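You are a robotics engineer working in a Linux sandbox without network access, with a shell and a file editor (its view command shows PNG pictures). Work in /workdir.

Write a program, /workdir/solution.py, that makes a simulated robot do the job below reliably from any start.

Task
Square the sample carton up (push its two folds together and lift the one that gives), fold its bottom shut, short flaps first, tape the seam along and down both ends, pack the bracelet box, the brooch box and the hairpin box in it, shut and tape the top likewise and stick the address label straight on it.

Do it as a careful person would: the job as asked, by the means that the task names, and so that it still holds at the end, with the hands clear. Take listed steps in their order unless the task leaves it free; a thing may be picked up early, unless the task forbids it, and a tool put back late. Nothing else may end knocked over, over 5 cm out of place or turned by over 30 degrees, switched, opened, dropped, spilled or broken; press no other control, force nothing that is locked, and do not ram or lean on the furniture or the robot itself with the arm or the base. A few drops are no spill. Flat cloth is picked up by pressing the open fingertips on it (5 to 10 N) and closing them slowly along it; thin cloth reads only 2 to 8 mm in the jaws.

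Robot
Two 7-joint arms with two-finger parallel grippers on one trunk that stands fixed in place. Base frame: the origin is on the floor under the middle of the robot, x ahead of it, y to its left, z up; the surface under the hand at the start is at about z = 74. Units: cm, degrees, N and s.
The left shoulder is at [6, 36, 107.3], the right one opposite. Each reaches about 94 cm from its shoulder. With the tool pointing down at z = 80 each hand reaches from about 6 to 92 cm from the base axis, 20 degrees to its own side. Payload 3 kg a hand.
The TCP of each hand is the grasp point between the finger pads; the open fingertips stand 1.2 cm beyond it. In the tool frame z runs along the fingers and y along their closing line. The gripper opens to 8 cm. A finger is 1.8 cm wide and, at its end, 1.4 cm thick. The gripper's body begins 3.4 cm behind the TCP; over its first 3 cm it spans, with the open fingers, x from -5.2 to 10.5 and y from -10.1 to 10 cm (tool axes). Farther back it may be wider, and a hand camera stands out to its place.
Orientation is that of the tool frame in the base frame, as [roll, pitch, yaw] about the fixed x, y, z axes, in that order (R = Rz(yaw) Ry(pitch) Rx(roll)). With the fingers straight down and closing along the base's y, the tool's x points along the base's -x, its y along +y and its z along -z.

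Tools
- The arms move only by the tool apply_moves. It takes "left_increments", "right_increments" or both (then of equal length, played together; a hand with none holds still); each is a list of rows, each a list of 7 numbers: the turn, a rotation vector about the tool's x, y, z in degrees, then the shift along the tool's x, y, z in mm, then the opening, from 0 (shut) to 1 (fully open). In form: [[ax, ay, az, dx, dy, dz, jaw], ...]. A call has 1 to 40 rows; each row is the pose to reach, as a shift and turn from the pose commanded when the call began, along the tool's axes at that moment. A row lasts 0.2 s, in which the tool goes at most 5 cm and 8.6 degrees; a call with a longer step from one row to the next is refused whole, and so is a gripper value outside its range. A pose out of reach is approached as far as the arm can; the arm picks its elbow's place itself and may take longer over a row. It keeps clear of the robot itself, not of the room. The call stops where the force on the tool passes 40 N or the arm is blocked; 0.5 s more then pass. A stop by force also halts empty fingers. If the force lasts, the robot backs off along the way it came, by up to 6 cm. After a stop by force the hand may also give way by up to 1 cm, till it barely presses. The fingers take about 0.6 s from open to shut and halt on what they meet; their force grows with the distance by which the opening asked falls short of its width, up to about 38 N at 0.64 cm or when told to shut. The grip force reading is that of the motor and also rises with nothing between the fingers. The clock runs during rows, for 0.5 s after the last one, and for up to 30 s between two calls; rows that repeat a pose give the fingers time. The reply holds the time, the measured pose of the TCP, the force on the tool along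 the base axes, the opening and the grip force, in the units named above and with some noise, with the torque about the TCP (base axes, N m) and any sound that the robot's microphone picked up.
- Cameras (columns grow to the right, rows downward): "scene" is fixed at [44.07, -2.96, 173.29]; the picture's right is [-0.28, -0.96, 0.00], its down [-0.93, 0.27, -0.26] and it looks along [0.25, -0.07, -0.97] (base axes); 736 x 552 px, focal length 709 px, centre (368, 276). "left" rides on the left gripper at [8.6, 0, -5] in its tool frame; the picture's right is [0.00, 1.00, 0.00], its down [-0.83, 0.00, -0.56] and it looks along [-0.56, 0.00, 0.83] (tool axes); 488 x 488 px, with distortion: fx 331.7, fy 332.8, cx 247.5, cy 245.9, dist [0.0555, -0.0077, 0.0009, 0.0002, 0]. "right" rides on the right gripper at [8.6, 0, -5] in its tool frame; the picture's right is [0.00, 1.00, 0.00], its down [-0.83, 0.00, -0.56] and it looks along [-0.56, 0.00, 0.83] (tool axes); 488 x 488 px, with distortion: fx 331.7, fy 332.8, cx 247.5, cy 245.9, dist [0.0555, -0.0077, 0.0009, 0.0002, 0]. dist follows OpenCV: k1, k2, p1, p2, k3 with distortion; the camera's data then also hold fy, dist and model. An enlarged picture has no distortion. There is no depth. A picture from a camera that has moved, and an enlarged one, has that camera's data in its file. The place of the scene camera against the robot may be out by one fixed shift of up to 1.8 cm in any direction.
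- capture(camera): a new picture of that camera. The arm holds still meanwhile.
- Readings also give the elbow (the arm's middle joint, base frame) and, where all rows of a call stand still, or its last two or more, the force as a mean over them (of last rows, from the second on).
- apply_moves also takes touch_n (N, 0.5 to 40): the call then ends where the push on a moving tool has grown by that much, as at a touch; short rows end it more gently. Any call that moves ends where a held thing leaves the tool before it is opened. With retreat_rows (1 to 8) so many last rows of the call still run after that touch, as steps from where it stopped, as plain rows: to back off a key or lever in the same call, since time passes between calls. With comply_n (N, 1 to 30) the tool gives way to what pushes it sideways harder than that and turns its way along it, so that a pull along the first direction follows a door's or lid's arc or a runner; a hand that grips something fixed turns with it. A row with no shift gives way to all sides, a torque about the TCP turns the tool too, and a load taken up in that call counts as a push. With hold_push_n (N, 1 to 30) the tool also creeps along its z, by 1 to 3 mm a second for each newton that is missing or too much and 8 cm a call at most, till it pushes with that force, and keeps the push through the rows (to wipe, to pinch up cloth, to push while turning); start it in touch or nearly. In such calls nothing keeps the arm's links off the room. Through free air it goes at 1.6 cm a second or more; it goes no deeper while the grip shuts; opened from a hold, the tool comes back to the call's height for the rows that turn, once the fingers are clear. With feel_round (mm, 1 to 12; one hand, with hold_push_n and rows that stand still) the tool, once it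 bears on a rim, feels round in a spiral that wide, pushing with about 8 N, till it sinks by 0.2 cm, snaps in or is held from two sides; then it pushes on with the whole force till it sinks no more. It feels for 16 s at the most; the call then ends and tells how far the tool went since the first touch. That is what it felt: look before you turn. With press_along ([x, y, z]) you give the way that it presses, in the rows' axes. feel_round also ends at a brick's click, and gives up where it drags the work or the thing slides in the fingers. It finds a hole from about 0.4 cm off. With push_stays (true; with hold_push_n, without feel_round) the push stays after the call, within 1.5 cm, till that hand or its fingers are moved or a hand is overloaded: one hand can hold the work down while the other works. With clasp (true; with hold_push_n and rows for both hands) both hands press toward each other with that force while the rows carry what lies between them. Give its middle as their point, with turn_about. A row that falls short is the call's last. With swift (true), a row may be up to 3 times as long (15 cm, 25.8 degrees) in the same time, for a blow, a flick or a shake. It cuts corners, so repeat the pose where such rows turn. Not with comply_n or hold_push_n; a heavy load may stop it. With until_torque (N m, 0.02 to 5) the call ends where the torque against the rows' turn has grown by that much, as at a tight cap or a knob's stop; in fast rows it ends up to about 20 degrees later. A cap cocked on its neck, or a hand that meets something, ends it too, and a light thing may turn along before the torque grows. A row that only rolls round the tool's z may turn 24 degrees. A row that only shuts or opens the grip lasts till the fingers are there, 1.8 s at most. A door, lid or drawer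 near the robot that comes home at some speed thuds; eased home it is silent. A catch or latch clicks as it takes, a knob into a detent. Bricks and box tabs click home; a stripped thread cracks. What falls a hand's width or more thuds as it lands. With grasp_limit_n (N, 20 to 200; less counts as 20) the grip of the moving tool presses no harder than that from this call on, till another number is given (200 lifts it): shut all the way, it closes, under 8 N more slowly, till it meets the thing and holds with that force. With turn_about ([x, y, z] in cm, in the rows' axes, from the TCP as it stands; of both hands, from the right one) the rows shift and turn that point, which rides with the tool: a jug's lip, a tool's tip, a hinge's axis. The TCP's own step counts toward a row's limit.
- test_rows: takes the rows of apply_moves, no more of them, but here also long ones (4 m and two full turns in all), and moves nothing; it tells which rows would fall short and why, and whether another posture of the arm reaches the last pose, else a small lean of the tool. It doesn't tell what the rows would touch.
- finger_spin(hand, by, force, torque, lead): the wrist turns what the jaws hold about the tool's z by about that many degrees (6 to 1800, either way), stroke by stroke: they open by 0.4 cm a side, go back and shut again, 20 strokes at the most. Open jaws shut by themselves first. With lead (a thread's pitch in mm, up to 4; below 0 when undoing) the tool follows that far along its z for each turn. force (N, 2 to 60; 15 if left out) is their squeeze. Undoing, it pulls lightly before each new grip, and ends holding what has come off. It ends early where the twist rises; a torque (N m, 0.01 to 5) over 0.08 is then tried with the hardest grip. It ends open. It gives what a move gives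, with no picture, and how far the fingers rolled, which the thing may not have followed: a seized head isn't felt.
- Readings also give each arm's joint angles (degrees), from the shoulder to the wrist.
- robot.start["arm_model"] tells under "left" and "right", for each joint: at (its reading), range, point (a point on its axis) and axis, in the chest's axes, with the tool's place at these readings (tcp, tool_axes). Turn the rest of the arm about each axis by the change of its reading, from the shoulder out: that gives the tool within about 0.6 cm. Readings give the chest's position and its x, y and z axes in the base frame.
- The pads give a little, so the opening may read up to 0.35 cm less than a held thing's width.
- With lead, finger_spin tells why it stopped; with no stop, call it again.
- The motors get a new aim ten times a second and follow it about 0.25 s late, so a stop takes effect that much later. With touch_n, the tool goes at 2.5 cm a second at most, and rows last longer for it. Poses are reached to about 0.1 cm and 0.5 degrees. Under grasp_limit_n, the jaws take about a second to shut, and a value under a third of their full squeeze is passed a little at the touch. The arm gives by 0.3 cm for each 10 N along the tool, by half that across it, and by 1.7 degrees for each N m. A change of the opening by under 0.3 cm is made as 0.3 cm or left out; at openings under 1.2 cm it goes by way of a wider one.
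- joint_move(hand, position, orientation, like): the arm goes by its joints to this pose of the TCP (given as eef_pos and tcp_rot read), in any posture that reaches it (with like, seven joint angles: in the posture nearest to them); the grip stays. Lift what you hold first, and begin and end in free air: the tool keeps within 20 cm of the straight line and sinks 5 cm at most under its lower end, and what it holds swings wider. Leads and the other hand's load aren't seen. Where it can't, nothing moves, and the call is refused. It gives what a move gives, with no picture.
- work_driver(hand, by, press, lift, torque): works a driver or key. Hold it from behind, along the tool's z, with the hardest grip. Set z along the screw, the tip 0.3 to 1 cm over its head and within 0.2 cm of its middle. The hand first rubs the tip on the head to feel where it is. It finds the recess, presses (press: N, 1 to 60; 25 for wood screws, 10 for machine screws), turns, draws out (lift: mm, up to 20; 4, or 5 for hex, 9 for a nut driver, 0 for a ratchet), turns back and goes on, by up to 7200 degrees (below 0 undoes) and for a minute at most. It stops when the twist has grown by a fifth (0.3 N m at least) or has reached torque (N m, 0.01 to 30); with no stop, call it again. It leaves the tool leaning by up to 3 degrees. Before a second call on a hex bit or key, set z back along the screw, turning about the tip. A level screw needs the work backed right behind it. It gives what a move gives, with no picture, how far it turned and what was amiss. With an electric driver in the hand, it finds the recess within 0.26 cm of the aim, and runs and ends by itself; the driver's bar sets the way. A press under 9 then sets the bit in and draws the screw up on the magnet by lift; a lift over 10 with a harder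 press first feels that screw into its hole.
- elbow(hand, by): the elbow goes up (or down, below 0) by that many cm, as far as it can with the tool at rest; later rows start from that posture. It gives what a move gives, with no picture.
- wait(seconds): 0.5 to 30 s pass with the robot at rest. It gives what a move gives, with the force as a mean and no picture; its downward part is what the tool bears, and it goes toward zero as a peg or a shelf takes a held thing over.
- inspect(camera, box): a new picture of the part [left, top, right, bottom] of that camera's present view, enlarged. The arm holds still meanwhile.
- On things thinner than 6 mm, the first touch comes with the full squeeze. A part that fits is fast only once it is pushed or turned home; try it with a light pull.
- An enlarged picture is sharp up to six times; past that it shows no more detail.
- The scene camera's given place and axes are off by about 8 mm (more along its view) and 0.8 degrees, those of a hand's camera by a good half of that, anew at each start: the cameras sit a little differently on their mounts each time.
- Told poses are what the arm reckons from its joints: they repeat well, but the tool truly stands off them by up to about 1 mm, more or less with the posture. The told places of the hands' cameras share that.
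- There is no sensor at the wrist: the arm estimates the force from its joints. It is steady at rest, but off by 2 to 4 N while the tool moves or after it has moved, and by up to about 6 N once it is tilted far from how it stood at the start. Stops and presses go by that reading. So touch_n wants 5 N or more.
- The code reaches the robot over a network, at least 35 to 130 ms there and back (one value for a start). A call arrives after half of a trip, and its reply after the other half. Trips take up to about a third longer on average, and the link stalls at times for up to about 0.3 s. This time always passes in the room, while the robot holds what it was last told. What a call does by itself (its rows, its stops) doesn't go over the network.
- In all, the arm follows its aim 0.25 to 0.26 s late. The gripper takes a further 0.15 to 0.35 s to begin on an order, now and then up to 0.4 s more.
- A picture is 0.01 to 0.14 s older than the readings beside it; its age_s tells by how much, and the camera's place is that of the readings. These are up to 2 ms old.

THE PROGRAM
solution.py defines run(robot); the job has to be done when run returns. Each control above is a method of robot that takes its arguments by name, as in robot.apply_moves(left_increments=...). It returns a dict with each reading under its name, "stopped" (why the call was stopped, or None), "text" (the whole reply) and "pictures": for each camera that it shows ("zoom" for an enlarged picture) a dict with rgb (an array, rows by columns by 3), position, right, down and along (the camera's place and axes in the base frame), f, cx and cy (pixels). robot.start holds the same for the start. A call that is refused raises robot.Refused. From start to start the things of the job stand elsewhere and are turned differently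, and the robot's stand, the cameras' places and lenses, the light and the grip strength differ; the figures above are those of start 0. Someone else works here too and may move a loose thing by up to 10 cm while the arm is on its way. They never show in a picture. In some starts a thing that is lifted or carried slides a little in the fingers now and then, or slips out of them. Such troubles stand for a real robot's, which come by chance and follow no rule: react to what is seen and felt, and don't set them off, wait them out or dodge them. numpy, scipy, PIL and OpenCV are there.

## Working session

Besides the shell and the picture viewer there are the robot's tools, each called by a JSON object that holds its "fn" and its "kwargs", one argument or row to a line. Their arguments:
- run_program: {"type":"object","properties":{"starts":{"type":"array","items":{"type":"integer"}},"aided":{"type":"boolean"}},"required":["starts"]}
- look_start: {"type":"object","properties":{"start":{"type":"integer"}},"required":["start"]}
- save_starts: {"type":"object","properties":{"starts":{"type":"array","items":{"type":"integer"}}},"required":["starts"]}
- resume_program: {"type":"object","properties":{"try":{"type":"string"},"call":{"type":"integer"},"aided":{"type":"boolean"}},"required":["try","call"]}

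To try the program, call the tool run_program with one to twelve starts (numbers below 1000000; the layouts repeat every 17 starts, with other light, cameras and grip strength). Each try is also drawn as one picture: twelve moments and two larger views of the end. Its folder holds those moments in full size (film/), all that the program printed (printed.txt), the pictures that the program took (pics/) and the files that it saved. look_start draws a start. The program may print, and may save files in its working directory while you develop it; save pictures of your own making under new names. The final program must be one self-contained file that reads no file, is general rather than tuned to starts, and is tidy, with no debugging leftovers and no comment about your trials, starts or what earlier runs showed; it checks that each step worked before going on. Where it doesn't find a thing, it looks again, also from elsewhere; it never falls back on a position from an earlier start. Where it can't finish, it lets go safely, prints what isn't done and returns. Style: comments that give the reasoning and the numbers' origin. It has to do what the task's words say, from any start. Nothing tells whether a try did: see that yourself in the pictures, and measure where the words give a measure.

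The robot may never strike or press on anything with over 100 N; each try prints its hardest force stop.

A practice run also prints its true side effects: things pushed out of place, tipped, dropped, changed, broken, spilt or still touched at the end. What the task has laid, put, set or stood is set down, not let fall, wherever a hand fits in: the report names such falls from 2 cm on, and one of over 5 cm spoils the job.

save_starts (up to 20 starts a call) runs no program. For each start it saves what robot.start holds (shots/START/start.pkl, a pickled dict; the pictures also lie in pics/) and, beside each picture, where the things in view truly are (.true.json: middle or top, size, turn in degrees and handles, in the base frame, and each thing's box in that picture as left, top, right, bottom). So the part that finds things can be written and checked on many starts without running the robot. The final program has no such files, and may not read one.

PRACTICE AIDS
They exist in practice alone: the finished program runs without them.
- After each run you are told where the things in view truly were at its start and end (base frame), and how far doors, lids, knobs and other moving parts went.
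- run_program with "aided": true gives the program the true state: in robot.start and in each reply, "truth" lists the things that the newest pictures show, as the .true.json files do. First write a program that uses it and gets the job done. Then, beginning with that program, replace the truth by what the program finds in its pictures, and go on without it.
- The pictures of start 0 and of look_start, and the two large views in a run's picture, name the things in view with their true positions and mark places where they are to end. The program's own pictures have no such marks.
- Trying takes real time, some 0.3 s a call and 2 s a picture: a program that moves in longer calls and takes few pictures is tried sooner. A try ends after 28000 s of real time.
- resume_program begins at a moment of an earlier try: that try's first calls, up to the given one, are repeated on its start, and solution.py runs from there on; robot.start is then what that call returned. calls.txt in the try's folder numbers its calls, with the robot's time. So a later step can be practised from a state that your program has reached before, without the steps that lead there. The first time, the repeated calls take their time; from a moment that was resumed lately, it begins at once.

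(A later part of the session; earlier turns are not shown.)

```bash
cd /workdir; cat src/a_base.py src/b_things.py src/c_eyes.py
```

```text
"""Set up a folding carton, pack three gift boxes in it, tape it shut and label it.

Lengths are in cm, angles in degrees, forces in N, all in the robot's base frame.
Everything is found with the two hand cameras, which are first calibrated on the table.
"""
import itertools
import math
from dataclasses import dataclass, field, replace

import cv2
import numpy as np
from scipy import ndimage
from scipy.optimize import least_squares
from scipy.spatial.transform import Rotation

X, Y, Z = np.eye(3)
HANDS = ('left', 'right')
TABLE = 74.0
SHOULDER = {'left': np.array([6.0, 36.0, 107.3]), 'right': np.array([6.0, -36.0, 107.3])}
OPEN = 8.0      # the jaws' full opening
TIP = 1.2       # the fingertips stand this far beyond the TCP


class Snag(Exception):
    """A step did not go as planned."""


# ---------------------------------------------------------------- geometry

def vec(*values):
    return np.array(values, float)


def unit(v):
    return np.asarray(v, float) / np.linalg.norm(v)


def level(v):
    return vec(v[0], v[1], 0)


def sind(angle):
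    return math.sin(math.radians(angle))


def cosd(angle):
    return math.cos(math.radians(angle))


def wrap(angle, period=360):
    return (angle + period / 2) % period - period / 2


def direction(heading):
    return vec(cosd(heading), sind(heading), 0)


def heading_of(v):
    return math.degrees(math.atan2(v[1], v[0]))


def turned(axis, angle):
    return Rotation.from_rotvec(unit(axis) * angle, degrees=True).as_matrix()


def rotvec(R):
    return Rotation.from_matrix(R).as_rotvec(degrees=True)


def angle_between(Ra, Rb):
    return float(np.linalg.norm(rotvec(Ra.T @ Rb)))


def tool(toward, lean, camera):
    """Tool axes: fingers leaning from straight down toward a level direction, camera (tool x) on a given side."""
    z = toward * sind(lean) - Z * cosd(lean)
    x = unit(camera - z * (camera @ z))
    return np.column_stack([x, np.cross(z, x), z])


def upright(camera):
    """Tool axes with the fingers straight down."""
    return tool(X, 0, camera)


@dataclass
class Pose:
    """A place and axes; for a hand also the opening of its jaws (None leaves it as it is)."""
    p: np.ndarray
    R: np.ndarray
    gap: float = None

    def __add__(self, shift):
        return Pose(self.p + shift, self.R, self.gap)

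    def __matmul__(self, other):
        return Pose(self.p + self.R @ other.p, self.R @ other.R, other.gap)

    def inverse(self):
        return Pose(-self.R.T @ self.p, self.R.T)

    def place(self, points):
        return np.asarray(points, float) @ self.R.T + self.p

    def at_height(self, z):
        return Pose(vec(self.p[0], self.p[1], z), self.R, self.gap)

    def opened(self, gap):
        return Pose(self.p, self.R, gap)

    @property
    def heading(self):
        return heading_of(self.R[:, 0])


def lying_at(p, heading):
    return Pose(np.asarray(p, float), turned(Z, heading))


def tip_at(point, R, edge, gap):
    """The pose that puts the fingertips' end, `edge` along tool x from their middle, on a point."""
    return Pose(point - R @ vec(edge, 0, TIP), R, gap)


def clearance(points, blocks):
    """Least distance from points to blocks (pose of the middle, size); below 0 inside one."""
    least = math.inf
    for pose, size in blocks:
        q = np.abs((points - pose.p) @ pose.R) - np.asarray(size) / 2
        least = min(least, (np.linalg.norm(np.maximum(q, 0), axis=1) + np.minimum(q.max(axis=1), 0)).min())
    return least


# ---------------------------------------------------------------- arms

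class Arms:
    """Moves in the base frame, on top of the robot's tool-frame rows."""

    PARK = {'left': Pose(vec(45, 30, 108), upright(-X)), 'right': Pose(vec(45, -45, 108), upright(-X))}

    def __init__(self, robot):
        self.robot = robot
        self.readings = robot.start
        self.sounds = []
        self.aim = {hand: self.pose(hand) for hand in HANDS}

    def call(self, control, **arguments):
        reply = getattr(self.robot, control)(**arguments)
        if 'left_eef_pos' in reply:
            self.readings = reply
        for line in reply['text'].splitlines():
            if line.startswith('heard:'):
                self.sounds += line[6:].replace(',', ' ').split()
        return reply

    def pose(self, hand):
        R = Rotation.from_euler('xyz', self.readings[hand + '_tcp_rot'], degrees=True).as_matrix()
        return Pose(vec(*self.readings[hand + '_eef_pos']), R, self.width(hand))

    def width(self, hand):
        return self.readings[hand + '_gripper_width']

    def force(self, hand):
        return vec(*self.readings[hand + '_ft_force'])

    def wait(self, seconds):
        self.call('wait', seconds=seconds)

    def rows(self, ways, step, turn):
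        """Cut the hands' ways into equally many poses, each within step and turn of the last."""
        rows = {hand: [self.aim[hand]] for hand in ways}
        for goals in zip(*ways.values()):
            legs = {hand: (rows[hand][-1], goal) for hand, goal in zip(ways, goals)}
            count = max(1, *(math.ceil(max(np.linalg.norm(b.p - a.p) / step, angle_between(a.R, b.R) / turn) - 1e-6)
                             for a, b in legs.values()))
            for hand, (a, b) in legs.items():
                swing, gap = rotvec(a.R.T @ b.R), a.gap if b.gap is None else b.gap
                for t in np.arange(1, count + 1) / count:
                    R = a.R @ Rotation.from_rotvec(swing * t, degrees=True).as_matrix()
                    rows[hand].append(Pose(a.p + t * (b.p - a.p), R, a.gap + t * (gap - a.gap)))
        return {hand: poses[1:] for hand, poses in rows.items()}

    def move(self, ways, step=3.0, turn=7.0, settle=0, **options):
        """Go through poses ({hand: pose or list}) in straight lines; True if a touch that was asked for came."""
        rows = self.rows({hand: way if isinstance(way, list) else [way] for hand, way in ways.items()}, step, turn)
        rows = {hand: poses + poses[-1:] * settle for hand, poses in rows.items()}
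        for first in range(0, len(next(iter(rows.values()))), 40):
            increments = {}
            for hand, poses in rows.items():
                back = self.aim[hand].inverse()
                increments[hand + '_increments'] = [
                    [*map(float, rotvec(q.R)), *map(float, 10 * q.p), float(np.clip(q.gap / OPEN, 0, 1))]
                    for q in (back @ pose for pose in poses[first:first + 40])]
            stopped = self.call('apply_moves', **increments, **options)['stopped']
            for hand, poses in rows.items():
                self.aim[hand] = poses[first:first + 40][-1]
            short = [hand for hand in rows if np.linalg.norm(self.pose(hand).p - self.aim[hand].p) > 1.6
                     or angle_between(self.pose(hand).R, self.aim[hand].R) > 6]
            if stopped or short:
                for hand in rows:
                    self.aim[hand] = self.pose(hand).opened(self.aim[hand].gap)
                if stopped and 'touch_n' in options and 'as was asked' in stopped:
                    return True
                raise Snag(stopped or f'the {short[0]} hand fell short of its pose')
        return False

    def go(self, hand, way, **options):
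        return self.move({hand: way}, **options)

    def shift(self, hand, by, **options):
        return self.go(hand, self.aim[hand] + by, **options)

    def grip(self, hand, gap, **options):
        self.aim[hand] = self.aim[hand].opened(gap)
        self.go(hand, self.aim[hand], settle=5, **options)

    def rise(self, z, *hands):
        low = {hand: self.aim[hand].at_height(z) for hand in hands if self.aim[hand].p[2] < z - 1}
        if low:
            self.move(low, step=4.5)

    @staticmethod
    def posture(hand, pose):
        """Joint angles near the usual elbow-up posture for a pose."""
        side = 1 if hand == 'left' else -1
        bearing = heading_of(pose.p - SHOULDER[hand])
        tilt = Rotation.align_vectors([-Z], [pose.R[:, 2]])[0]
        # Joint 7 runs from -209 to 119 and follows the tool's yaw against the arm's bearing.
        roll = wrap(side * (heading_of(-tilt.apply(pose.R[:, 0])) - bearing) + 45) - 45
        return [-side * bearing, 15, 0, 120, 0, 50, roll]

    def swing(self, hand, pose, like=None):
        """Go by the joints, which also sets the arm's posture."""
        reply = self.call('joint_move', hand=hand, position=[float(x) for x in pose.p],
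                          orientation=[float(x) for x in Rotation.from_matrix(pose.R).as_euler('xyz', degrees=True)],
                          like=[float(x) for x in like or self.posture(hand, pose)])
        self.aim[hand] = (self.pose(hand) if reply['stopped'] else pose).opened(self.aim[hand].gap)
        if reply['stopped']:
            raise Snag(reply['stopped'])

    def hop(self, goals, high, like=None):
        """Up, across by the joints and straight down to the goals."""
        self.rise(high, *goals)
        for hand, goal in goals.items():
            over = goal.at_height(max(high, goal.p[2]))
            try:
                self.swing(hand, over, like and like[hand])
            except self.robot.Refused:
                # No direct way: the other hand, if it moves too, steps aside, and this one starts afresh.
                for other in [h for h in goals if h != hand and h not in list(goals)[:list(goals).index(hand)]] + [hand]:
                    self.swing(other, self.PARK[other].at_height(high))
                self.swing(hand, over, like and like[hand])
        self.move(goals, step=4)

    def park(self, *hands, high=108):
        self.hop({hand: self.PARK[hand].at_height(high) for hand in hands}, high)

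    def outline(self, hand, pose):
        """Points on the outside of a hand and its wrist, for judging room."""
        half = pose.gap / 2
        points = [(x, y, z) for x in (-2, 2) for y in np.linspace(-10.1, 10.1, 9) for z in (-3.4, -10)]
        points += [(x, y, z) for x, z in ((-5.2, -4.2), (6.7, -3.2), (10.5, -3.2)) for y in (-1.7, 1.7)]
        points += [(x, s * (half + y), z) for x in (-0.9, 0.9) for s in (-1, 1) for y, z in ((1.4, TIP), (2.6, -3.4))]
        # The wrist's housing hangs 11 cm behind the TCP, on the side of the shoulder.
        inward = unit(level(SHOULDER[hand] - pose.p))
        housing = [pose.p - 11 * pose.R[:, 2] + d * inward + s * np.cross(Z, inward)
                   for d in (4, 10, 17) for s in (-4, 4)]
        return np.vstack([pose.place(points), housing])

    @staticmethod
    def spare_reach(hand, pose):
        """How much farther the wrist, 21 cm behind the TCP, could go from the shoulder."""
        return 78.5 - np.linalg.norm(pose.p - 21 * pose.R[:, 2] - SHOULDER[hand])


# ---------------------------------------------------------------- the things' shapes

# The carton, measured between the middles of its card: hinge to hinge, wall height, flap length, thickness.
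LONG, WIDE, WALL, FLAP, CARD = 22.36, 15.36, 9.6, 7.5, 0.36
SHORT_FLAPS, LONG_FLAPS = ('left', 'right'), ('near', 'far')

# Gift boxes: length, width, height. A box's axes run along these three from its middle.
BOXES = {'bracelet': vec(10.5, 5.0, 3.2), 'brooch': vec(7.5, 5.2, 3.6), 'hairpin': vec(9.5, 4.4, 3.0)}

# The tape gun lies on its side. Its axes: from the handle's middle toward the roller, to the left, up.
GUN_MIDDLE = 2.6                    # the handle's height over the table
ROLL, ROLL_RADIUS = vec(12.4, 2.65, 0), 5.3
ROLLER = vec(23.2, -3.2, 0)         # radius 1.2

# The label lies on its feeder and overhangs it. Its axes: from its middle away from the overhang, to the left, up.
LABEL, FEEDER = vec(11.4, 7.6), vec(11.8, 12.0, 7.5)


@dataclass
class Carton:
    """Where the carton is and how it is folded.

    It lies (on a long wall), stands bottom up (on its open top flaps) or stands upright (on its shut bottom).
    a runs along the seam from the left end to the right one, n across it to the far side.
    skew is the angle from a to the end walls. flaps are the upper four: 0 stands open, 90 is shut.
    """
    c: np.ndarray
    heading: float
    stage: str = 'lying'
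    skew: float = 2.0
    flaps: dict = field(default_factory=lambda: dict.fromkeys(SHORT_FLAPS + LONG_FLAPS, 0.0))

    @property
    def a(self):
        return direction(self.heading)

    @property
    def n(self):
        return direction(self.heading + 90)

    @property
    def rim(self):
        """Height of the long flaps' hinges; the short flaps hinge one thickness lower."""
        return TABLE + WALL + (FLAP + 0.1 if self.stage == 'bottom up' else CARD / 2)

    @property
    def height(self):
        if self.stage == 'lying':
            return TABLE + CARD + WIDE * sind(self.skew)
        return self.rim + FLAP * max(0, *(cosd(angle) for angle in self.flaps.values()))

    def inward(self, side):
        return {'left': self.a, 'right': -self.a, 'near': self.n, 'far': -self.n}[side]

    def folded(self, **flaps):
        return replace(self, flaps={**self.flaps, **flaps})

    def on_flap(self, side, angle, out, face):
        """A point on a long flap at this angle, `out` from its hinge, on its inner (1) or outer (-1) face."""
        m = self.inward(side)
        along, normal = m * sind(angle) + Z * cosd(angle), m * cosd(angle) - Z * sind(angle)
        return self.c - WIDE / 2 * m + self.rim * Z + out * along + face * CARD / 2 * normal


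class Eyes:
    def __init__(self, arms):
        self.arms = arms

    def look(self, *hands):
        return [self.arms.call('capture', camera=hand)['pictures'][hand] for hand in hands]
```

```bash
cd /workdir; cat src/d_job.py
```

```text
# ---------------------------------------------------------------- the job

class Job:
    """The steps. Each looks before it touches and checks what it has done."""

    # With the seam at this heading the right hand can draw the gun along it while the left holds the flaps.
    SEAM = -60

    def __init__(self, robot):
        self.arms = Arms(robot)
        self.eyes = Eyes(self.arms)
        self.boxes = {}             # those on the table
        self.carton = self.gun = self.label = self.table = None
        self.flat_place = self.work_place = None

    # ------------------------------------------------------------ looking round

    def survey(self):
        """Calibrate the hand cameras on three views each and find all the things in those views."""
        arms = self.arms
        arms.move({hand: arms.aim[hand].at_height(112).opened(OPEN) for hand in HANDS})
        pictures = []
        for x, y, z, yaw in ((48, 34, 114, 0), (60, 42, 110, 90), (68, 26, 108, 180)):
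            # Mirrored about y = -15, the middle of the things' usual spread.
            arms.hop({'right': Pose(vec(x, -15 - y, z), upright(-direction(yaw))),
                      'left': Pose(vec(x, -15 + y, z), upright(-direction(-yaw)))}, z)
            pictures += self.eyes.look(*HANDS)
        self.eyes.calibrate(pictures)
        self.table = self.eyes.table(pictures)
        self.carton = self.eyes.flat_carton(pictures)
        self.gun = self.eyes.gun(pictures)
        self.label = self.eyes.label(pictures)
        self.boxes = {name: self.eyes.box(name, pictures) for name in BOXES}
        # The flat carton and the right hand beside it need 25.5 cm from the gun; farther right than
        # y = -26 the left hand would not reach. The standing carton keeps 8 cm to the left of that.
        gun_edge = self.gun.place([ROLL, ROLLER, -6.3 * X])[:, 1] + (ROLL_RADIUS, 1.2, 1.1)
        y = max(gun_edge.max() + 25.5, -26)
        self.flat_place, self.work_place = vec(57, y, 0), vec(55, np.clip(y + 8, -15, -10), 0)

    def view_carton(self, *loose, hands=HANDS, apart=13):
        """Look at the carton from beyond its ends and measure its place and the angles named as loose."""
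        k = self.carton
        z = max(104, k.height + 16)
        goals = {'right': Pose(k.c + apart * k.a + z * Z, upright(k.a), OPEN),
                 'left': Pose(k.c - apart * k.a + z * Z, upright(-k.a), OPEN)}
        self.arms.hop({hand: goal for hand, goal in goals.items() if hand in hands}, z)
        self.carton = self.eyes.carton(self.eyes.look(*hands), k, loose)
        return self.carton

    # ------------------------------------------------------------ gift boxes

    def feeder_block(self):
        """The feeder with the label's overhang."""
        return (self.label @ Pose(vec(1.3, 0, -FEEDER[2] / 2), np.eye(3)), FEEDER + 2.6 * X)

    def open_carton_block(self, c, heading):
        """The upright carton with its long flaps spread."""
        return (lying_at(c + (TABLE + 8.7) * Z, heading), vec(LONG + 1, WIDE + 2 * FLAP + 1, 17.4))

    def work_blocks(self):
        """The room near the table that the carton, the hands and the gun will sweep."""
        def patch(c, heading, length, width):
            return lying_at(c + TABLE * Z, heading), vec(length, width, 20)
        k = self.carton
        turn = wrap(-90 - k.heading)
        blocks = [patch(k.c + t * (self.flat_place - k.c), k.heading + t * turn, 37, 24.6) for t in (0, 0.33, 0.66, 1)]
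        blocks += [patch(self.flat_place, -90, 48, 24.6), patch(self.flat_place, -90, 61, 4)]    # hands, camera
        blocks += [patch(self.work_place, self.SEAM, 24, 32), patch(self.work_place, self.SEAM, 50, 8)]
        return blocks

    @staticmethod
    def box_outline(name, box):
        steps = np.linspace(-0.5, 0.5, 5)
        return box.place([BOXES[name] * (x, y, 0) for x in steps for y in steps])

    def obstacles(self, name):
        """What stands in the way of a hand that takes this box."""
        blocks = [self.feeder_block()] + [(box, BOXES[other]) for other, box in self.boxes.items() if other != name]
        if self.carton.stage == 'upright':
            blocks.append(self.open_carton_block(self.carton.c, self.carton.heading))
        return blocks

    @staticmethod
    def box_grip(name, end, inset, lean, depth):
        """A hand's pose in the box's axes: `inset` from one end, leaning toward the other, tips `depth` below the lid."""
        length, width, height = BOXES[name]
        return Pose(vec(end * (inset - length / 2), 0, height / 2 + TIP - depth), tool(end * X, lean, end * X),
                    min(OPEN, width + 2.4))

    def room_for(self, hand, pose, blocks):
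        return min(clearance(self.arms.outline(hand, pose), blocks), self.arms.spare_reach(hand, pose))

    def packing_grips(self, name):
        """The hand's body is wider than the carton, so the TCP stays 6 cm over its floor.

        The two boxes that go on the floor are held by one end and hang aslant, so that their other end
        reaches down to it. The bracelet box goes on top of them and is held level.
        """
        inset, lean, depth = (4.0, 0, 1.9) if name == 'bracelet' else (1.3, 20, 1.2)
        return [self.box_grip(name, end, inset, lean, depth) for end in (1, -1)]

    def parking_grips(self, name):
        return [self.box_grip(name, end, BOXES[name][0] / 2 + off, lean, 1.9)
                for lean, off in ((0, 0), (15, 0), (0, -2), (0, 2), (25, 0)) for end in (1, -1)]

    def spot_quality(self, name, box, work):
        """Room left, in cm, for a box that waits here until it is packed."""
        outline = self.box_outline(name, box)
        others = self.obstacles(name)
        room = min(clearance(outline, work), self.table.margin(outline) - 1, clearance(outline, others) - 2)
        if room > -3:
            others.append(self.open_carton_block(self.work_place, self.SEAM))
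            room = min(room, max(self.room_for('left', box @ grip, others) for grip in self.packing_grips(name)))
        return room

    def clear_workplace(self):
        """Move the gift boxes out of the room that the work on the carton needs."""
        work = self.work_blocks()
        for name in sorted(BOXES, key=lambda name: -self.boxes[name].p[1]):
            if self.spot_quality(name, self.boxes[name], work) > 1:
                continue
            z = TABLE + BOXES[name][2] / 2
            spots = [lying_at((x, y, z), heading) for x in range(40, 82, 2) for y in range(0, 44, 2)
                     for heading in (90, 45, 0, -45)]
            # Up to 2 cm of room count; beyond that, spots far out on the left leave most for the next box.
            spot = max(spots, key=lambda s: min(self.spot_quality(name, s, work), 2) + 0.02 * s.p[1])
            self.carry_box(name, spot)

    def take_box(self, name, choose):
        """Look at a box from above, grasp it as `choose` says (a hand and a grip) and lift it a little."""
        arms = self.arms
        for attempt in range(4):
            hand, grip = choose(self.boxes[name])
            pose = self.boxes[name] @ grip
            high = max(102, self.carton.height + 14)
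            if np.linalg.norm(level(arms.aim[hand].p - pose.p)) > 12 or angle_between(arms.aim[hand].R, pose.R) > 30:
                arms.hop({hand: pose.at_height(high)}, high)
            arms.go(hand, pose + 11 * Z, settle=2)
            was, self.boxes[name] = self.boxes[name], self.eyes.box(name, self.eyes.look(hand), self.boxes[name])
            if np.linalg.norm(self.boxes[name].p - was.p) > 1.5:
                continue
            pose = self.boxes[name] @ grip
            arms.go(hand, [pose + 4 * Z, pose], step=1.5)
            arms.grip(hand, 0, grasp_limit_n=20)
            if abs(arms.width(hand) - BOXES[name][1]) < 0.6:
                arms.shift(hand, 5 * Z, step=1)
                return hand, grip
            arms.grip(hand, grip.gap)
            arms.shift(hand, 11 * Z)
        raise Snag(f'could not grasp the {name} box')

    def carry_box(self, name, spot):
        arms = self.arms
        blocks = self.obstacles(name)
        spots = [spot, spot @ lying_at((0, 0, 0), 180)]

        def room_at(hand, grip, box):
            return self.room_for(hand, box @ grip, blocks)

        def choose(box):
            return max(itertools.product(HANDS, self.parking_grips(name)), key=lambda option: min(
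                room_at(*option, box), max(room_at(*option, s) for s in spots), 1.5))
        hand, grip = self.take_box(name, choose)
        spot = max(spots, key=lambda s: min(room_at(hand, grip, s), 1.5) - 1e-3 * angle_between(s.R, self.boxes[name].R))
        pose = spot @ grip.opened(0)
        arms.hop({hand: pose + 3 * Z}, 97)
        arms.go(hand, pose + (-0.1 * Z), step=0.6)
        arms.grip(hand, grip.gap)
        arms.shift(hand, 11 * Z)
        self.boxes[name] = self.eyes.box(name, self.eyes.look(hand), spot)
        arms.park(hand)

    def pack(self):
        """Brooch and hairpin box go side by side on the floor, the bracelet box across them.

        So all stay about 1 cm clear of the short flaps, which swing down past level when they are creased.
        """
        arms = self.arms
        # The TCP's place along a and n, its height, and the camera's heading from a.
        places = {'brooch': (1.9, -2.0, 80.8, 194), 'hairpin': (-2.9, 2.4, 80.8, 10), 'bracelet': (0, 1.25, 81.0, -90)}
        for name, (along, across, z, turn) in places.items():
            self.view_carton(hands=['right'], apart=24)

            def choose(box):
                return 'left', max(self.packing_grips(name),
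                                   key=lambda grip: self.room_for('left', box @ grip, self.obstacles(name)))
            self.take_box(name, choose)
            del self.boxes[name]

            def goal():
                k = self.carton
                return Pose(k.c + along * k.a + across * k.n + z * Z, upright(direction(k.heading + turn)))
            arms.hop({'left': goal().at_height(101)}, 104)
            pictures = self.eyes.look(*HANDS)
            self.carton = self.eyes.carton(pictures, self.carton)
            self.eyes.held_box(name, pictures[0], arms.pose('left'))
            arms.go('left', [goal().at_height(101), goal() + 2 * Z], step=2)
            arms.go('left', goal(), step=0.5, settle=2)
            arms.grip('left', BOXES[name][1] + 0.5)
            arms.go('left', goal().at_height(100))
            self.eyes.packed_box(name, self.eyes.look(*HANDS), self.carton)
        arms.grip('left', OPEN, grasp_limit_n=200)

    # ------------------------------------------------------------ setting the carton up

    def drag_flat(self):
        """Slide the flat carton, under two fingertips, to where both hands reach its folds."""
        arms = self.arms
        for attempt in range(6):
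            k = self.carton
            arms.hop({'right': Pose(k.c - 6 * X + 104 * Z, upright(-X), OPEN)}, 104)
            k = self.carton = self.eyes.carton(self.eyes.look('right'), k)
            turn = wrap(-90 - k.heading)
            if np.linalg.norm(k.c - self.flat_place) < 1.5 and abs(turn) < 4:
                return
            turn = float(np.clip(turn, -50, 50))
            start = Pose(k.c + 3 * k.a + 78 * Z, upright(-direction(np.clip(k.heading + 90, -50, 50))))
            arms.go('right', [start + 8 * Z, start])
            arms.shift('right', -3 * Z, step=0.5, touch_n=6)
            arms.shift('right', -0.25 * Z)      # 8 N, at the arm's 0.3 cm per 10 N
            k = self.carton = replace(k, c=self.flat_place, heading=k.heading + turn)
            arms.go('right', Pose(k.c + 3 * k.a + arms.aim['right'].p[2] * Z, turned(Z, turn) @ start.R), step=1, turn=2)
        raise Snag('the flat carton does not follow the fingers')

    def open_tube(self):
        """Push the two folds together and lift the right one, which gives, until the creases have taken a set."""
        arms = self.arms
        k = self.view_carton()
        h, R = k.a, upright(-k.a)
        # The left fingertips reach down to the table; the right ones meet only the upper layer's edge.
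        def beside(distance, up=0):
            return {'right': Pose(k.c + distance * h + (76 + up) * Z, R, 4.8),
                    'left': Pose(k.c - distance * h + (75.25 + up) * Z, R, 4.8)}
        arms.hop(beside(21.3, 4), 100)
        arms.move(beside(21.3), step=1)
        if not arms.move(beside(18), step=0.3, touch_n=8):
            raise Snag('the folds are not between the hands')
        fold = level(arms.pose('left').p + arms.pose('right').p) / 2 - 18.5 * h + TABLE * Z

        # A TCP is 0.8 cm from the fold that it touches; 0.8 cm further in, the hands push with 20 N.
        def right(angle, squeeze, up):
            corner = fold + 22 * h + CARD * Z + 15 * (cosd(angle) * h + sind(angle) * Z)
            return Pose(corner + (0.8 - squeeze + CARD * sind(angle)) * h + up * Z, R)

        def left(angle, squeeze, lean):
            back = CARD * sind(angle) + 0.8 * cosd(lean) + 0.9 * sind(lean) - squeeze
            return Pose(fold - back * h + (0.05 + TIP * cosd(lean) + 0.6 * sind(lean)) * Z, tool(h, lean, -h))
        # The wall's angle, the squeeze, the left hand's lean away from the rising wall, the right TCP over its fold.
        arc = ((2, .8, 0, 1.12), (6, .8, 0, 1.12), (14, .8, 0, 1.1), (22, .4, 0, 1.0), (35, .25, 5, .7),
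               (45, .25, 12, .5), (55, .25, 20, .3), (68, .25, 21, .3))
        for part, step in ((arc[:1], 0.3), (arc[1:], 0.6)):
            arms.move({'right': [right(angle, squeeze, up) for angle, squeeze, _, up in part],
                       'left': [left(angle, squeeze, lean) for angle, squeeze, lean, _ in part]},
                      step=step, turn=2, settle=2)
        arms.go('right', [right(angle, -0.3, 1) for angle in (55, 45, 35, 25)] + [right(20, -2, 1)], step=0.7)
        arms.move({'left': arms.aim['left'] + (10 * Z - 2 * h), 'right': arms.aim['right'] + 10 * Z})
        self.carton = replace(k, c=level(fold) + 18 * h, skew=20)
        if self.view_carton('skew').skew < 10:
            raise Snag('the carton has not opened')

    def stand_tube(self):
        """Take the upper bottom flap by its edge; the tube then hangs bottom up and is stood on its top flaps."""
        arms, k = self.arms, self.carton
        e = k.n
        # 1 cm right of the tube's middle, so that it hangs level.
        edge = k.c + 1 * k.a - (WALL / 2 + FLAP) * e + (k.height + 0.8) * Z

        def at(inward, z, lean, gap):
            return Pose(level(edge) + inward * e + z * Z, tool(e, lean, -k.a), gap)
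        arms.park('right', high=104)
        arms.hop({'left': at(-2, edge[2], 45, OPEN)}, 100)
        arms.go('left', at(3.3, edge[2], 45, OPEN), step=1)
        arms.go('left', [at(3.3, 84, 55, 4), at(3.0, 87, 60, 1.6)], step=1, turn=3)
        arms.grip('left', 0)
        if not 0.05 < arms.width('left') < 0.8:
            raise Snag('the flap is not between the fingers')
< truncated lines 279-323 >
...=1, turn=3)
        self.push_short_flap('left', k, 0.4)
        arms.grip('right', 2.4)
        arms.hop({'right': Pose(k.c + 14.5 * a + k.rim * Z, tool(-a, 62, -Z), OPEN)}, 110)
        self.push_short_flap('right', k, 0)
        arms.move({hand: arms.aim[hand] + (-3 * k.inward(hand)) for hand in HANDS})
        self.carton = replace(k, skew=87.4).folded(left=65, right=65)
        self.view_carton('left', 'right')

    # ------------------------------------------------------------ flaps

    def crease_short_flaps(self, closest):
        """Fold both short flaps so far past level that they rest there.

        A crease keeps about two thirds of the angle that it is held at for some seconds. Each hand
        straddles an end wall and closes its inner finger to `closest` from it, with the flap in between.
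        """
        arms, k = self.arms, self.carton

        def both(inner, up, gap=OPEN):
            poses = {}
            for hand in ('right', 'left'):
                m = k.inward(hand)
                # The cameras are on the near side, turned outward a little to clear each other.
                camera = -k.n * cosd(12) - m * sind(12)
                poses[hand] = Pose(k.c + (inner - gap / 2 - 11) * m + (k.rim + up) * Z, tool(m, 8, camera), gap)
            return poses

        def follow(*points, **options):
            poses = [both(*point) for point in points]
            arms.move({hand: [pose[hand] for pose in poses] for hand in HANDS}, **options)
        if min(k.flaps[side] for side in SHORT_FLAPS) < 40:
            arms.hop(both(-2.8, 4.2), k.rim + 20)
            follow((-0.5, 4.0), (1.4, 3.4), (2.4, 2.0), step=0.8)
        else:
            arms.hop(both(2.4, 6), k.rim + 20)
        follow((2.4, -2.2), step=0.8, settle=2)
        follow((1.3, -2.2, 3.2), (closest, -2.2, 2 * closest + 0.6), step=0.8, settle=6)
        arms.wait(8)
        follow((2.3, -2.2), step=1, settle=5)
        follow((2.3, 6), step=1, settle=3)
        self.carton = k.folded(left=92, right=92)
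        self.view_carton(*SHORT_FLAPS)

    def spread_long_flaps(self):
        """Bend the long flaps outward, far past where they should rest, to make room for a hand."""
        arms = self.arms
        k = self.carton

        def both(angle, lean, inward=0, up=0):
            poses = {}
            for hand, side in (('right', 'near'), ('left', 'far')):
                m = k.inward(side)
                poses[hand] = tip_at(k.on_flap(side, angle, 5.5, 1) + (inward + 0.18) * m + up * Z, tool(m, lean, -m), 0.9, OPEN)
            return poses
        arms.hop(both(0, 25, 2, 4), 107)
        way = [both(0, 25, 2)] + [both(*step) for step in (
            (0, 25), (-20, 25), (-40, 25), (-60, 15), (-80, 8), (-100, 0), (-115, 0), (-130, 0))]
        arms.move({hand: [poses[hand] for poses in way] for hand in HANDS}, step=0.8, settle=2)
        arms.move(both(-60, 0, 0, 4))
        self.carton = k.folded(near=-75, far=-75)
        self.view_carton(*LONG_FLAPS)

    @staticmethod
    def behind_flap(k, side, angle, along, out=4.8):
        """Open jaws on the outside of a long flap. They grip too well to slide, so they follow its arc."""
        m = k.inward(side)
        lean = float(np.interp(angle, (-30, 0, 90), (20, 25, 38)))
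        R = tool(m, lean, -Z)
        if angle < -lean:       # the flap's edge lies on the fingers' sides
            point = k.on_flap(side, angle, FLAP, -1) + (FLAP - out) * R[:, 2]
        else:
            point = k.on_flap(side, angle, out, -1)
        return tip_at(point + along * k.a, R, float(np.interp(angle + lean, (70, 110), (-0.9, 0.9))), 6.4)

    def shut_long_flaps(self):
        """Shut both long flaps, one under each hand, then hold both down with the left hand alone."""
        arms, k = self.arms, self.carton
        sides = {'right': 'near', 'left': 'far'}

        def both(angle):
            return {hand: self.behind_flap(k, side, angle, 5.5) for hand, side in sides.items()}
        first = min(k.flaps[side] for side in LONG_FLAPS) - 5
        outside = {hand: pose + (-2.5 * k.inward(sides[hand])) for hand, pose in both(first).items()}
        arms.hop(outside, k.rim + 22)
        way = [both(angle) for angle in np.linspace(first, 90, math.ceil((90 - first) / 15) + 1)]
        arms.move({hand: [poses[hand] for poses in way] for hand in HANDS}, step=0.8, settle=2)
        arms.move({hand: pose + (-0.45 * Z) for hand, pose in both(90).items()}, step=0.3)
        arms.wait(8)

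        # The left hand lets its flap rise and comes back from the left end, a finger on either side of the seam.
        def straddle(angle):
            return tip_at(k.on_flap('far', angle, 6, -1) - 8 * k.a - 1.7 * k.n, tool(k.a, 20, -k.a), 0.9, 3.4)
        back = [both(angle)['left'] for angle in (75, 60, 45, 30, 15)]
        arms.go('left', back + [back[-1] + (6 * Z + k.n)], step=1.5)
        arms.hop({'left': straddle(10) + 3 * Z}, k.rim + 18)
        arms.go('left', [straddle(angle) for angle in (10, 25, 40, 55, 70, 80, 90)], step=0.8)
        arms.shift('left', -0.6 * Z, step=0.3, settle=2)
        arms.go('right', [arms.aim['right'] + 1.5 * Z, arms.aim['right'] + (8 * Z - 5 * k.n)])
        self.carton = k.folded(near=90, far=90)
        self.view_carton(hands=['right'], apart=18)

    # ------------------------------------------------------------ taping

    def gun_posture(self, pose):
        """Elbow out and wrist turned over: the usual posture cannot lean the hand forward so near the base."""
        bearing = heading_of(pose.p - SHOULDER['right'])
        return [bearing - 50, 45, 38, 120, -90, 10, -120 + bearing - self.gun.heading]

    def take_gun(self):
        """Grasp the handle next to the roll, leaning so that its tail bears on the hand: the gun is nose-heavy."""
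        arms = self.arms
        grip = Pose(vec(3.5, 0, 0.45), tool(X, 29, X), 4.8)
        pose = self.gun @ grip
        arms.hop({'right': pose + 18 * Z}, 104, {'right': self.gun_posture(pose)})
        for attempt in range(3):
            was, self.gun = self.gun, self.eyes.gun(self.eyes.look('right'), self.gun)
            pose = self.gun @ grip
            if attempt and np.linalg.norm(self.gun.p - was.p) < 1.5:
                break
            arms.go('right', pose + 11 * Z, settle=2)
        arms.go('right', [pose + 5 * Z, pose + 1 * Z])
        arms.go('right', pose + (-1 * Z), step=0.5, touch_n=6)
        arms.shift('right', 0.15 * Z)
        arms.grip('right', 0, grasp_limit_n=200)
        if abs(arms.width('right') - 2.2) > 0.5:
            raise Snag("the gun's handle is not between the fingers")
        arms.shift('right', 12 * Z, step=1.5)
        arms.shift('right', 20 * Z)

    def held_gun(self):
        """The hand's pose in the gun's axes."""
        return self.eyes.held_gun(self.eyes.look('right')[0], self.arms.pose('right'))

    def return_gun(self):
        arms = self.arms
        pose = self.gun @ self.held_gun()
        arms.swing('right', pose + 24 * Z, self.gun_posture(pose))
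        pose = self.gun @ self.held_gun()
        arms.go('right', pose + 2 * Z)
        arms.go('right', pose + (-1 * Z), step=0.4, touch_n=5)
        arms.grip('right', 4.8)
        arms.shift('right', 18 * Z)
        self.gun = self.eyes.gun(self.eyes.look('right'), self.gun)

    def tape_seam(self):
        """Roll the tape up the right end wall, along the seam and down the left end wall, and cut it there."""
        arms, k = self.arms, self.carton
        top = k.rim + 0.2
        self.take_gun()
        grip = self.held_gun()

        def roller(s, up, lean=0):
            """The roller's axle s along the way from the middle and `up` over the top; the gun leans forward."""
            R = turned(-k.n, lean) @ np.column_stack([-Z, k.a, -k.n])
            return Pose(k.c - s * k.a + (top + up) * Z - R @ ROLLER, R) @ grip
        arms.swing('right', roller(-20, 96 - top if top < 90 else 8), [-80, 80, 85, 125, -115, 16, 33])
        arms.go('right', [roller(-17, 1), roller(-15, -5)])
        grip = self.held_gun()
        # The axle is 12.55 from the middle when the roller touches an end wall; the rest is pressure.
        arms.go('right', [roller(-13.2, -5), roller(-12, -5)], step=0.4, settle=2)
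        arms.go('right', roller(-12, -0.5), step=0.5)
        arms.go('right', [roller(-12, 0.4), roller(-11.6, 1.0), roller(-11, 1.25), roller(-10, 1.1)], step=0.4)
        arms.go('right', roller(-2, 1.1), step=0.7)

        # The tape now holds the flaps. The left hand clears the way and steadies the carton from the far side.
        hold = Pose(k.c - 2 * k.a + 6.3 * k.n + (top + 1.5) * Z, tool(-k.n, 35, -Z), 4.8)
        arms.go('left', [arms.aim['left'] + 6 * Z, replace(arms.aim['left'], p=k.c - 16 * k.a + 14 * k.n + (top + 12) * Z)])
        arms.swing('left', hold + (6 * Z + 3 * k.n), [-20, 60, 50, 80, 20, 90, -110])
        arms.go('left', hold + 1 * Z)
        arms.go('left', hold + (-1 * Z), step=0.4, settle=2)
        # The blade trails the roller: the gun leans forward to keep it off the wall, and back again to cut.
        arms.go('right', [roller(3, 1, 20), roller(9, 1, 50)], step=1, turn=3)
        arms.go('right', [roller(11.5, 1, 55), roller(12.3, 0.6, 62), roller(12.3, -0.2, 66), roller(11.6, -0.9, 66),
                          roller(11.2, -2, 66), roller(11, -5, 66)], step=0.4, turn=2, settle=2)
        arms.go('right', [roller(11.4, -5, 54), roller(11.5, -5, 46), roller(11.7, -5, 38)], step=0.5, turn=2, settle=2)
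        arms.go('right', roller(15, -5, 35), step=0.5)
        arms.go('right', roller(18, 3, 30), step=1)
        arms.shift('left', 8 * Z + 3 * k.n)
        arms.go('right', roller(0, 12))
        arms.shift('left', 10 * Z + 12 * k.n - 12 * k.a)
        self.return_gun()
        self.view_carton()

    def turn_over(self):
        """Clamp the end walls between the open hands and roll the carton over about its seam."""
        arms, k = self.arms, self.carton
        held = 84.5         # a little below the weight's middle, clear of the walls' lower edge
        stood = TABLE + k.rim + CARD - held

        def both(c, z, roll, pitch, off=0):
            poses = {}
            for hand in ('right', 'left'):
                m, edge = k.inward(hand), 0.9 * np.sign(pitch)
                R = tool(m, 90 - pitch, Z)
                # 0.35 cm inside the wall's face gives the clamping force.
                p = (0.35 - 11.36 - off) * m + edge * Z - R @ vec(edge, 0, TIP)
                poses[hand] = Pose(c + z * Z, turned(k.a, roll)) @ Pose(p, R, OPEN)
            return poses
        arms.hop(both(k.c, held, 0, 26, 5), 106, {'right': [9, 46, -8, 94, 56, 88, 32], 'left': [16, 24, 16, 136, 144, 41, 8]})
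        arms.move(both(k.c, held, 0, 26), step=0.5, settle=2)
        to = self.work_place
        way = [both(k.c, held + 4, 0, 20)] + [both(to, 94, roll, 0) for roll in (0, 60, 120, 180)] + [both(to, stood + 3, 180, -40)]
        arms.move({hand: [poses[hand] for poses in way] for hand in HANDS}, step=2, turn=6)
        arms.move(both(to, stood - 0.1, 180, -40), step=0.7, settle=2)
        arms.move(both(to, stood - 0.1, 180, -40, 3), step=0.7)
        self.carton = Carton(to, k.heading, 'upright', 180 - k.skew)
        self.view_carton()

    # ------------------------------------------------------------ label

    def stick_label(self):
        """Peel the label off by its overhang and lay it, far end first, along the top's far flap."""
        arms = self.arms
        arms.park('right')
        # Any flatter than 50 degrees from the vertical, the hand's body would meet the table.
        R = tool(X, 50, Y)
        grip = Pose(vec(1.6 - LABEL[0] / 2, 0, 0.3) - TIP * R[:, 2], R, 3.6)
        for attempt in range(3):
            over = Pose(self.label.p - 3 * self.label.R[:, 0] + 20 * Z, tool(self.label.R[:, 0], 10, -self.label.R[:, 0]), OPEN)
            arms.hop({'left': over}, 104)
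            was, self.label = self.label, self.eyes.label(self.eyes.look('left'), self.label)
            if np.linalg.norm(self.label.p - was.p) < 2:
                break
        pose, u = self.label @ grip, self.label.R[:, 0]
        bearing = heading_of(pose.p - SHOULDER['left'])
        arms.hop({'left': pose + (1 * Z - 4 * u)}, 102, {'left': [-bearing - 40, 58, 48, 95, -125, 35, 12]})
        self.eyes.look('left')
        arms.go('left', pose, step=1)
        arms.grip('left', 0)
        arms.go('left', [pose.opened(0) + rise for rise in (2 * Z, 5 * Z + u, 9 * Z + 2 * u, 15 * Z + 2 * u)], step=1)
        k = self.view_carton(hands=['right'], apart=22)
        top = k.rim + CARD / 2

        def lay(along, up, gap=0):
            return Pose(k.c + WIDE / 4 * k.n + along * k.a + (top + up) * Z, tool(k.a, 50, k.n), gap)

        def dab(along, up, lean):
            return tip_at(k.c + WIDE / 4 * k.n + along * k.a + (top + up) * Z, tool(-k.a, lean, k.a), 0.9 * (lean > 0), 3.2)
        # Its free end hangs 7.2 cm ahead of the TCP and 8.6 cm below it.
        arms.go('left', lay(-1.7, 13))
        self.eyes.look(*HANDS)
        arms.go('left', [lay(-1.7, 8.8), lay(-2, 8.2), lay(-3.2, 6), lay(-4.4, 4), lay(-5, 2.6)], step=0.7)
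        # The glue holds the lower finger too: the right hand pins the label while the left one pulls away.
        arms.go('right', [dab(8, 8, 20), dab(4, 1, 20)])
        arms.go('right', dab(4, -0.4, 20), step=0.4, settle=2)
        arms.grip('left', 1)
        arms.go('left', [lay(-6.5, 2.8, 1), lay(-8.5, 3.5, 1), lay(-12, 8, 1), lay(-14, 14, 1)], step=0.5)
        arms.park('left')
        for along in (4.6, 2.3, 0, -2.3, -4.6):
            arms.go('right', [arms.aim['right'] + 2 * Z, dab(along, 1.5, 0)])
            arms.go('right', dab(along, -0.3, 0), step=0.5, settle=3)
        self.view_carton()
        self.eyes.stuck_label(self.eyes.look(*HANDS), self.carton)

    # ------------------------------------------------------------ all of it

    def steps(self):
        return [('find the things', self.survey),
                ('clear the workplace', self.clear_workplace),
                ('bring the flat carton within reach', self.drag_flat),
                ('open the carton', self.open_tube),
                ('stand it bottom up', self.stand_tube),
                ('square it up', self.square_up),
                ('fold the short bottom flaps', lambda: self.crease_short_flaps(1.3)),
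                ('fold the long bottom flaps', self.shut_long_flaps),
                ('tape the bottom', self.tape_seam),
                ('turn it over', self.turn_over),
                ('spread its top', self.spread_long_flaps),
                ('pack the boxes', self.pack),
                ('fold the short top flaps', lambda: self.crease_short_flaps(1.0)),
                ('fold the long top flaps', self.shut_long_flaps),
                ('tape the top', self.tape_seam),
                ('stick the label on', self.stick_label),
                ('clear the hands', lambda: self.arms.park(*HANDS))]
```

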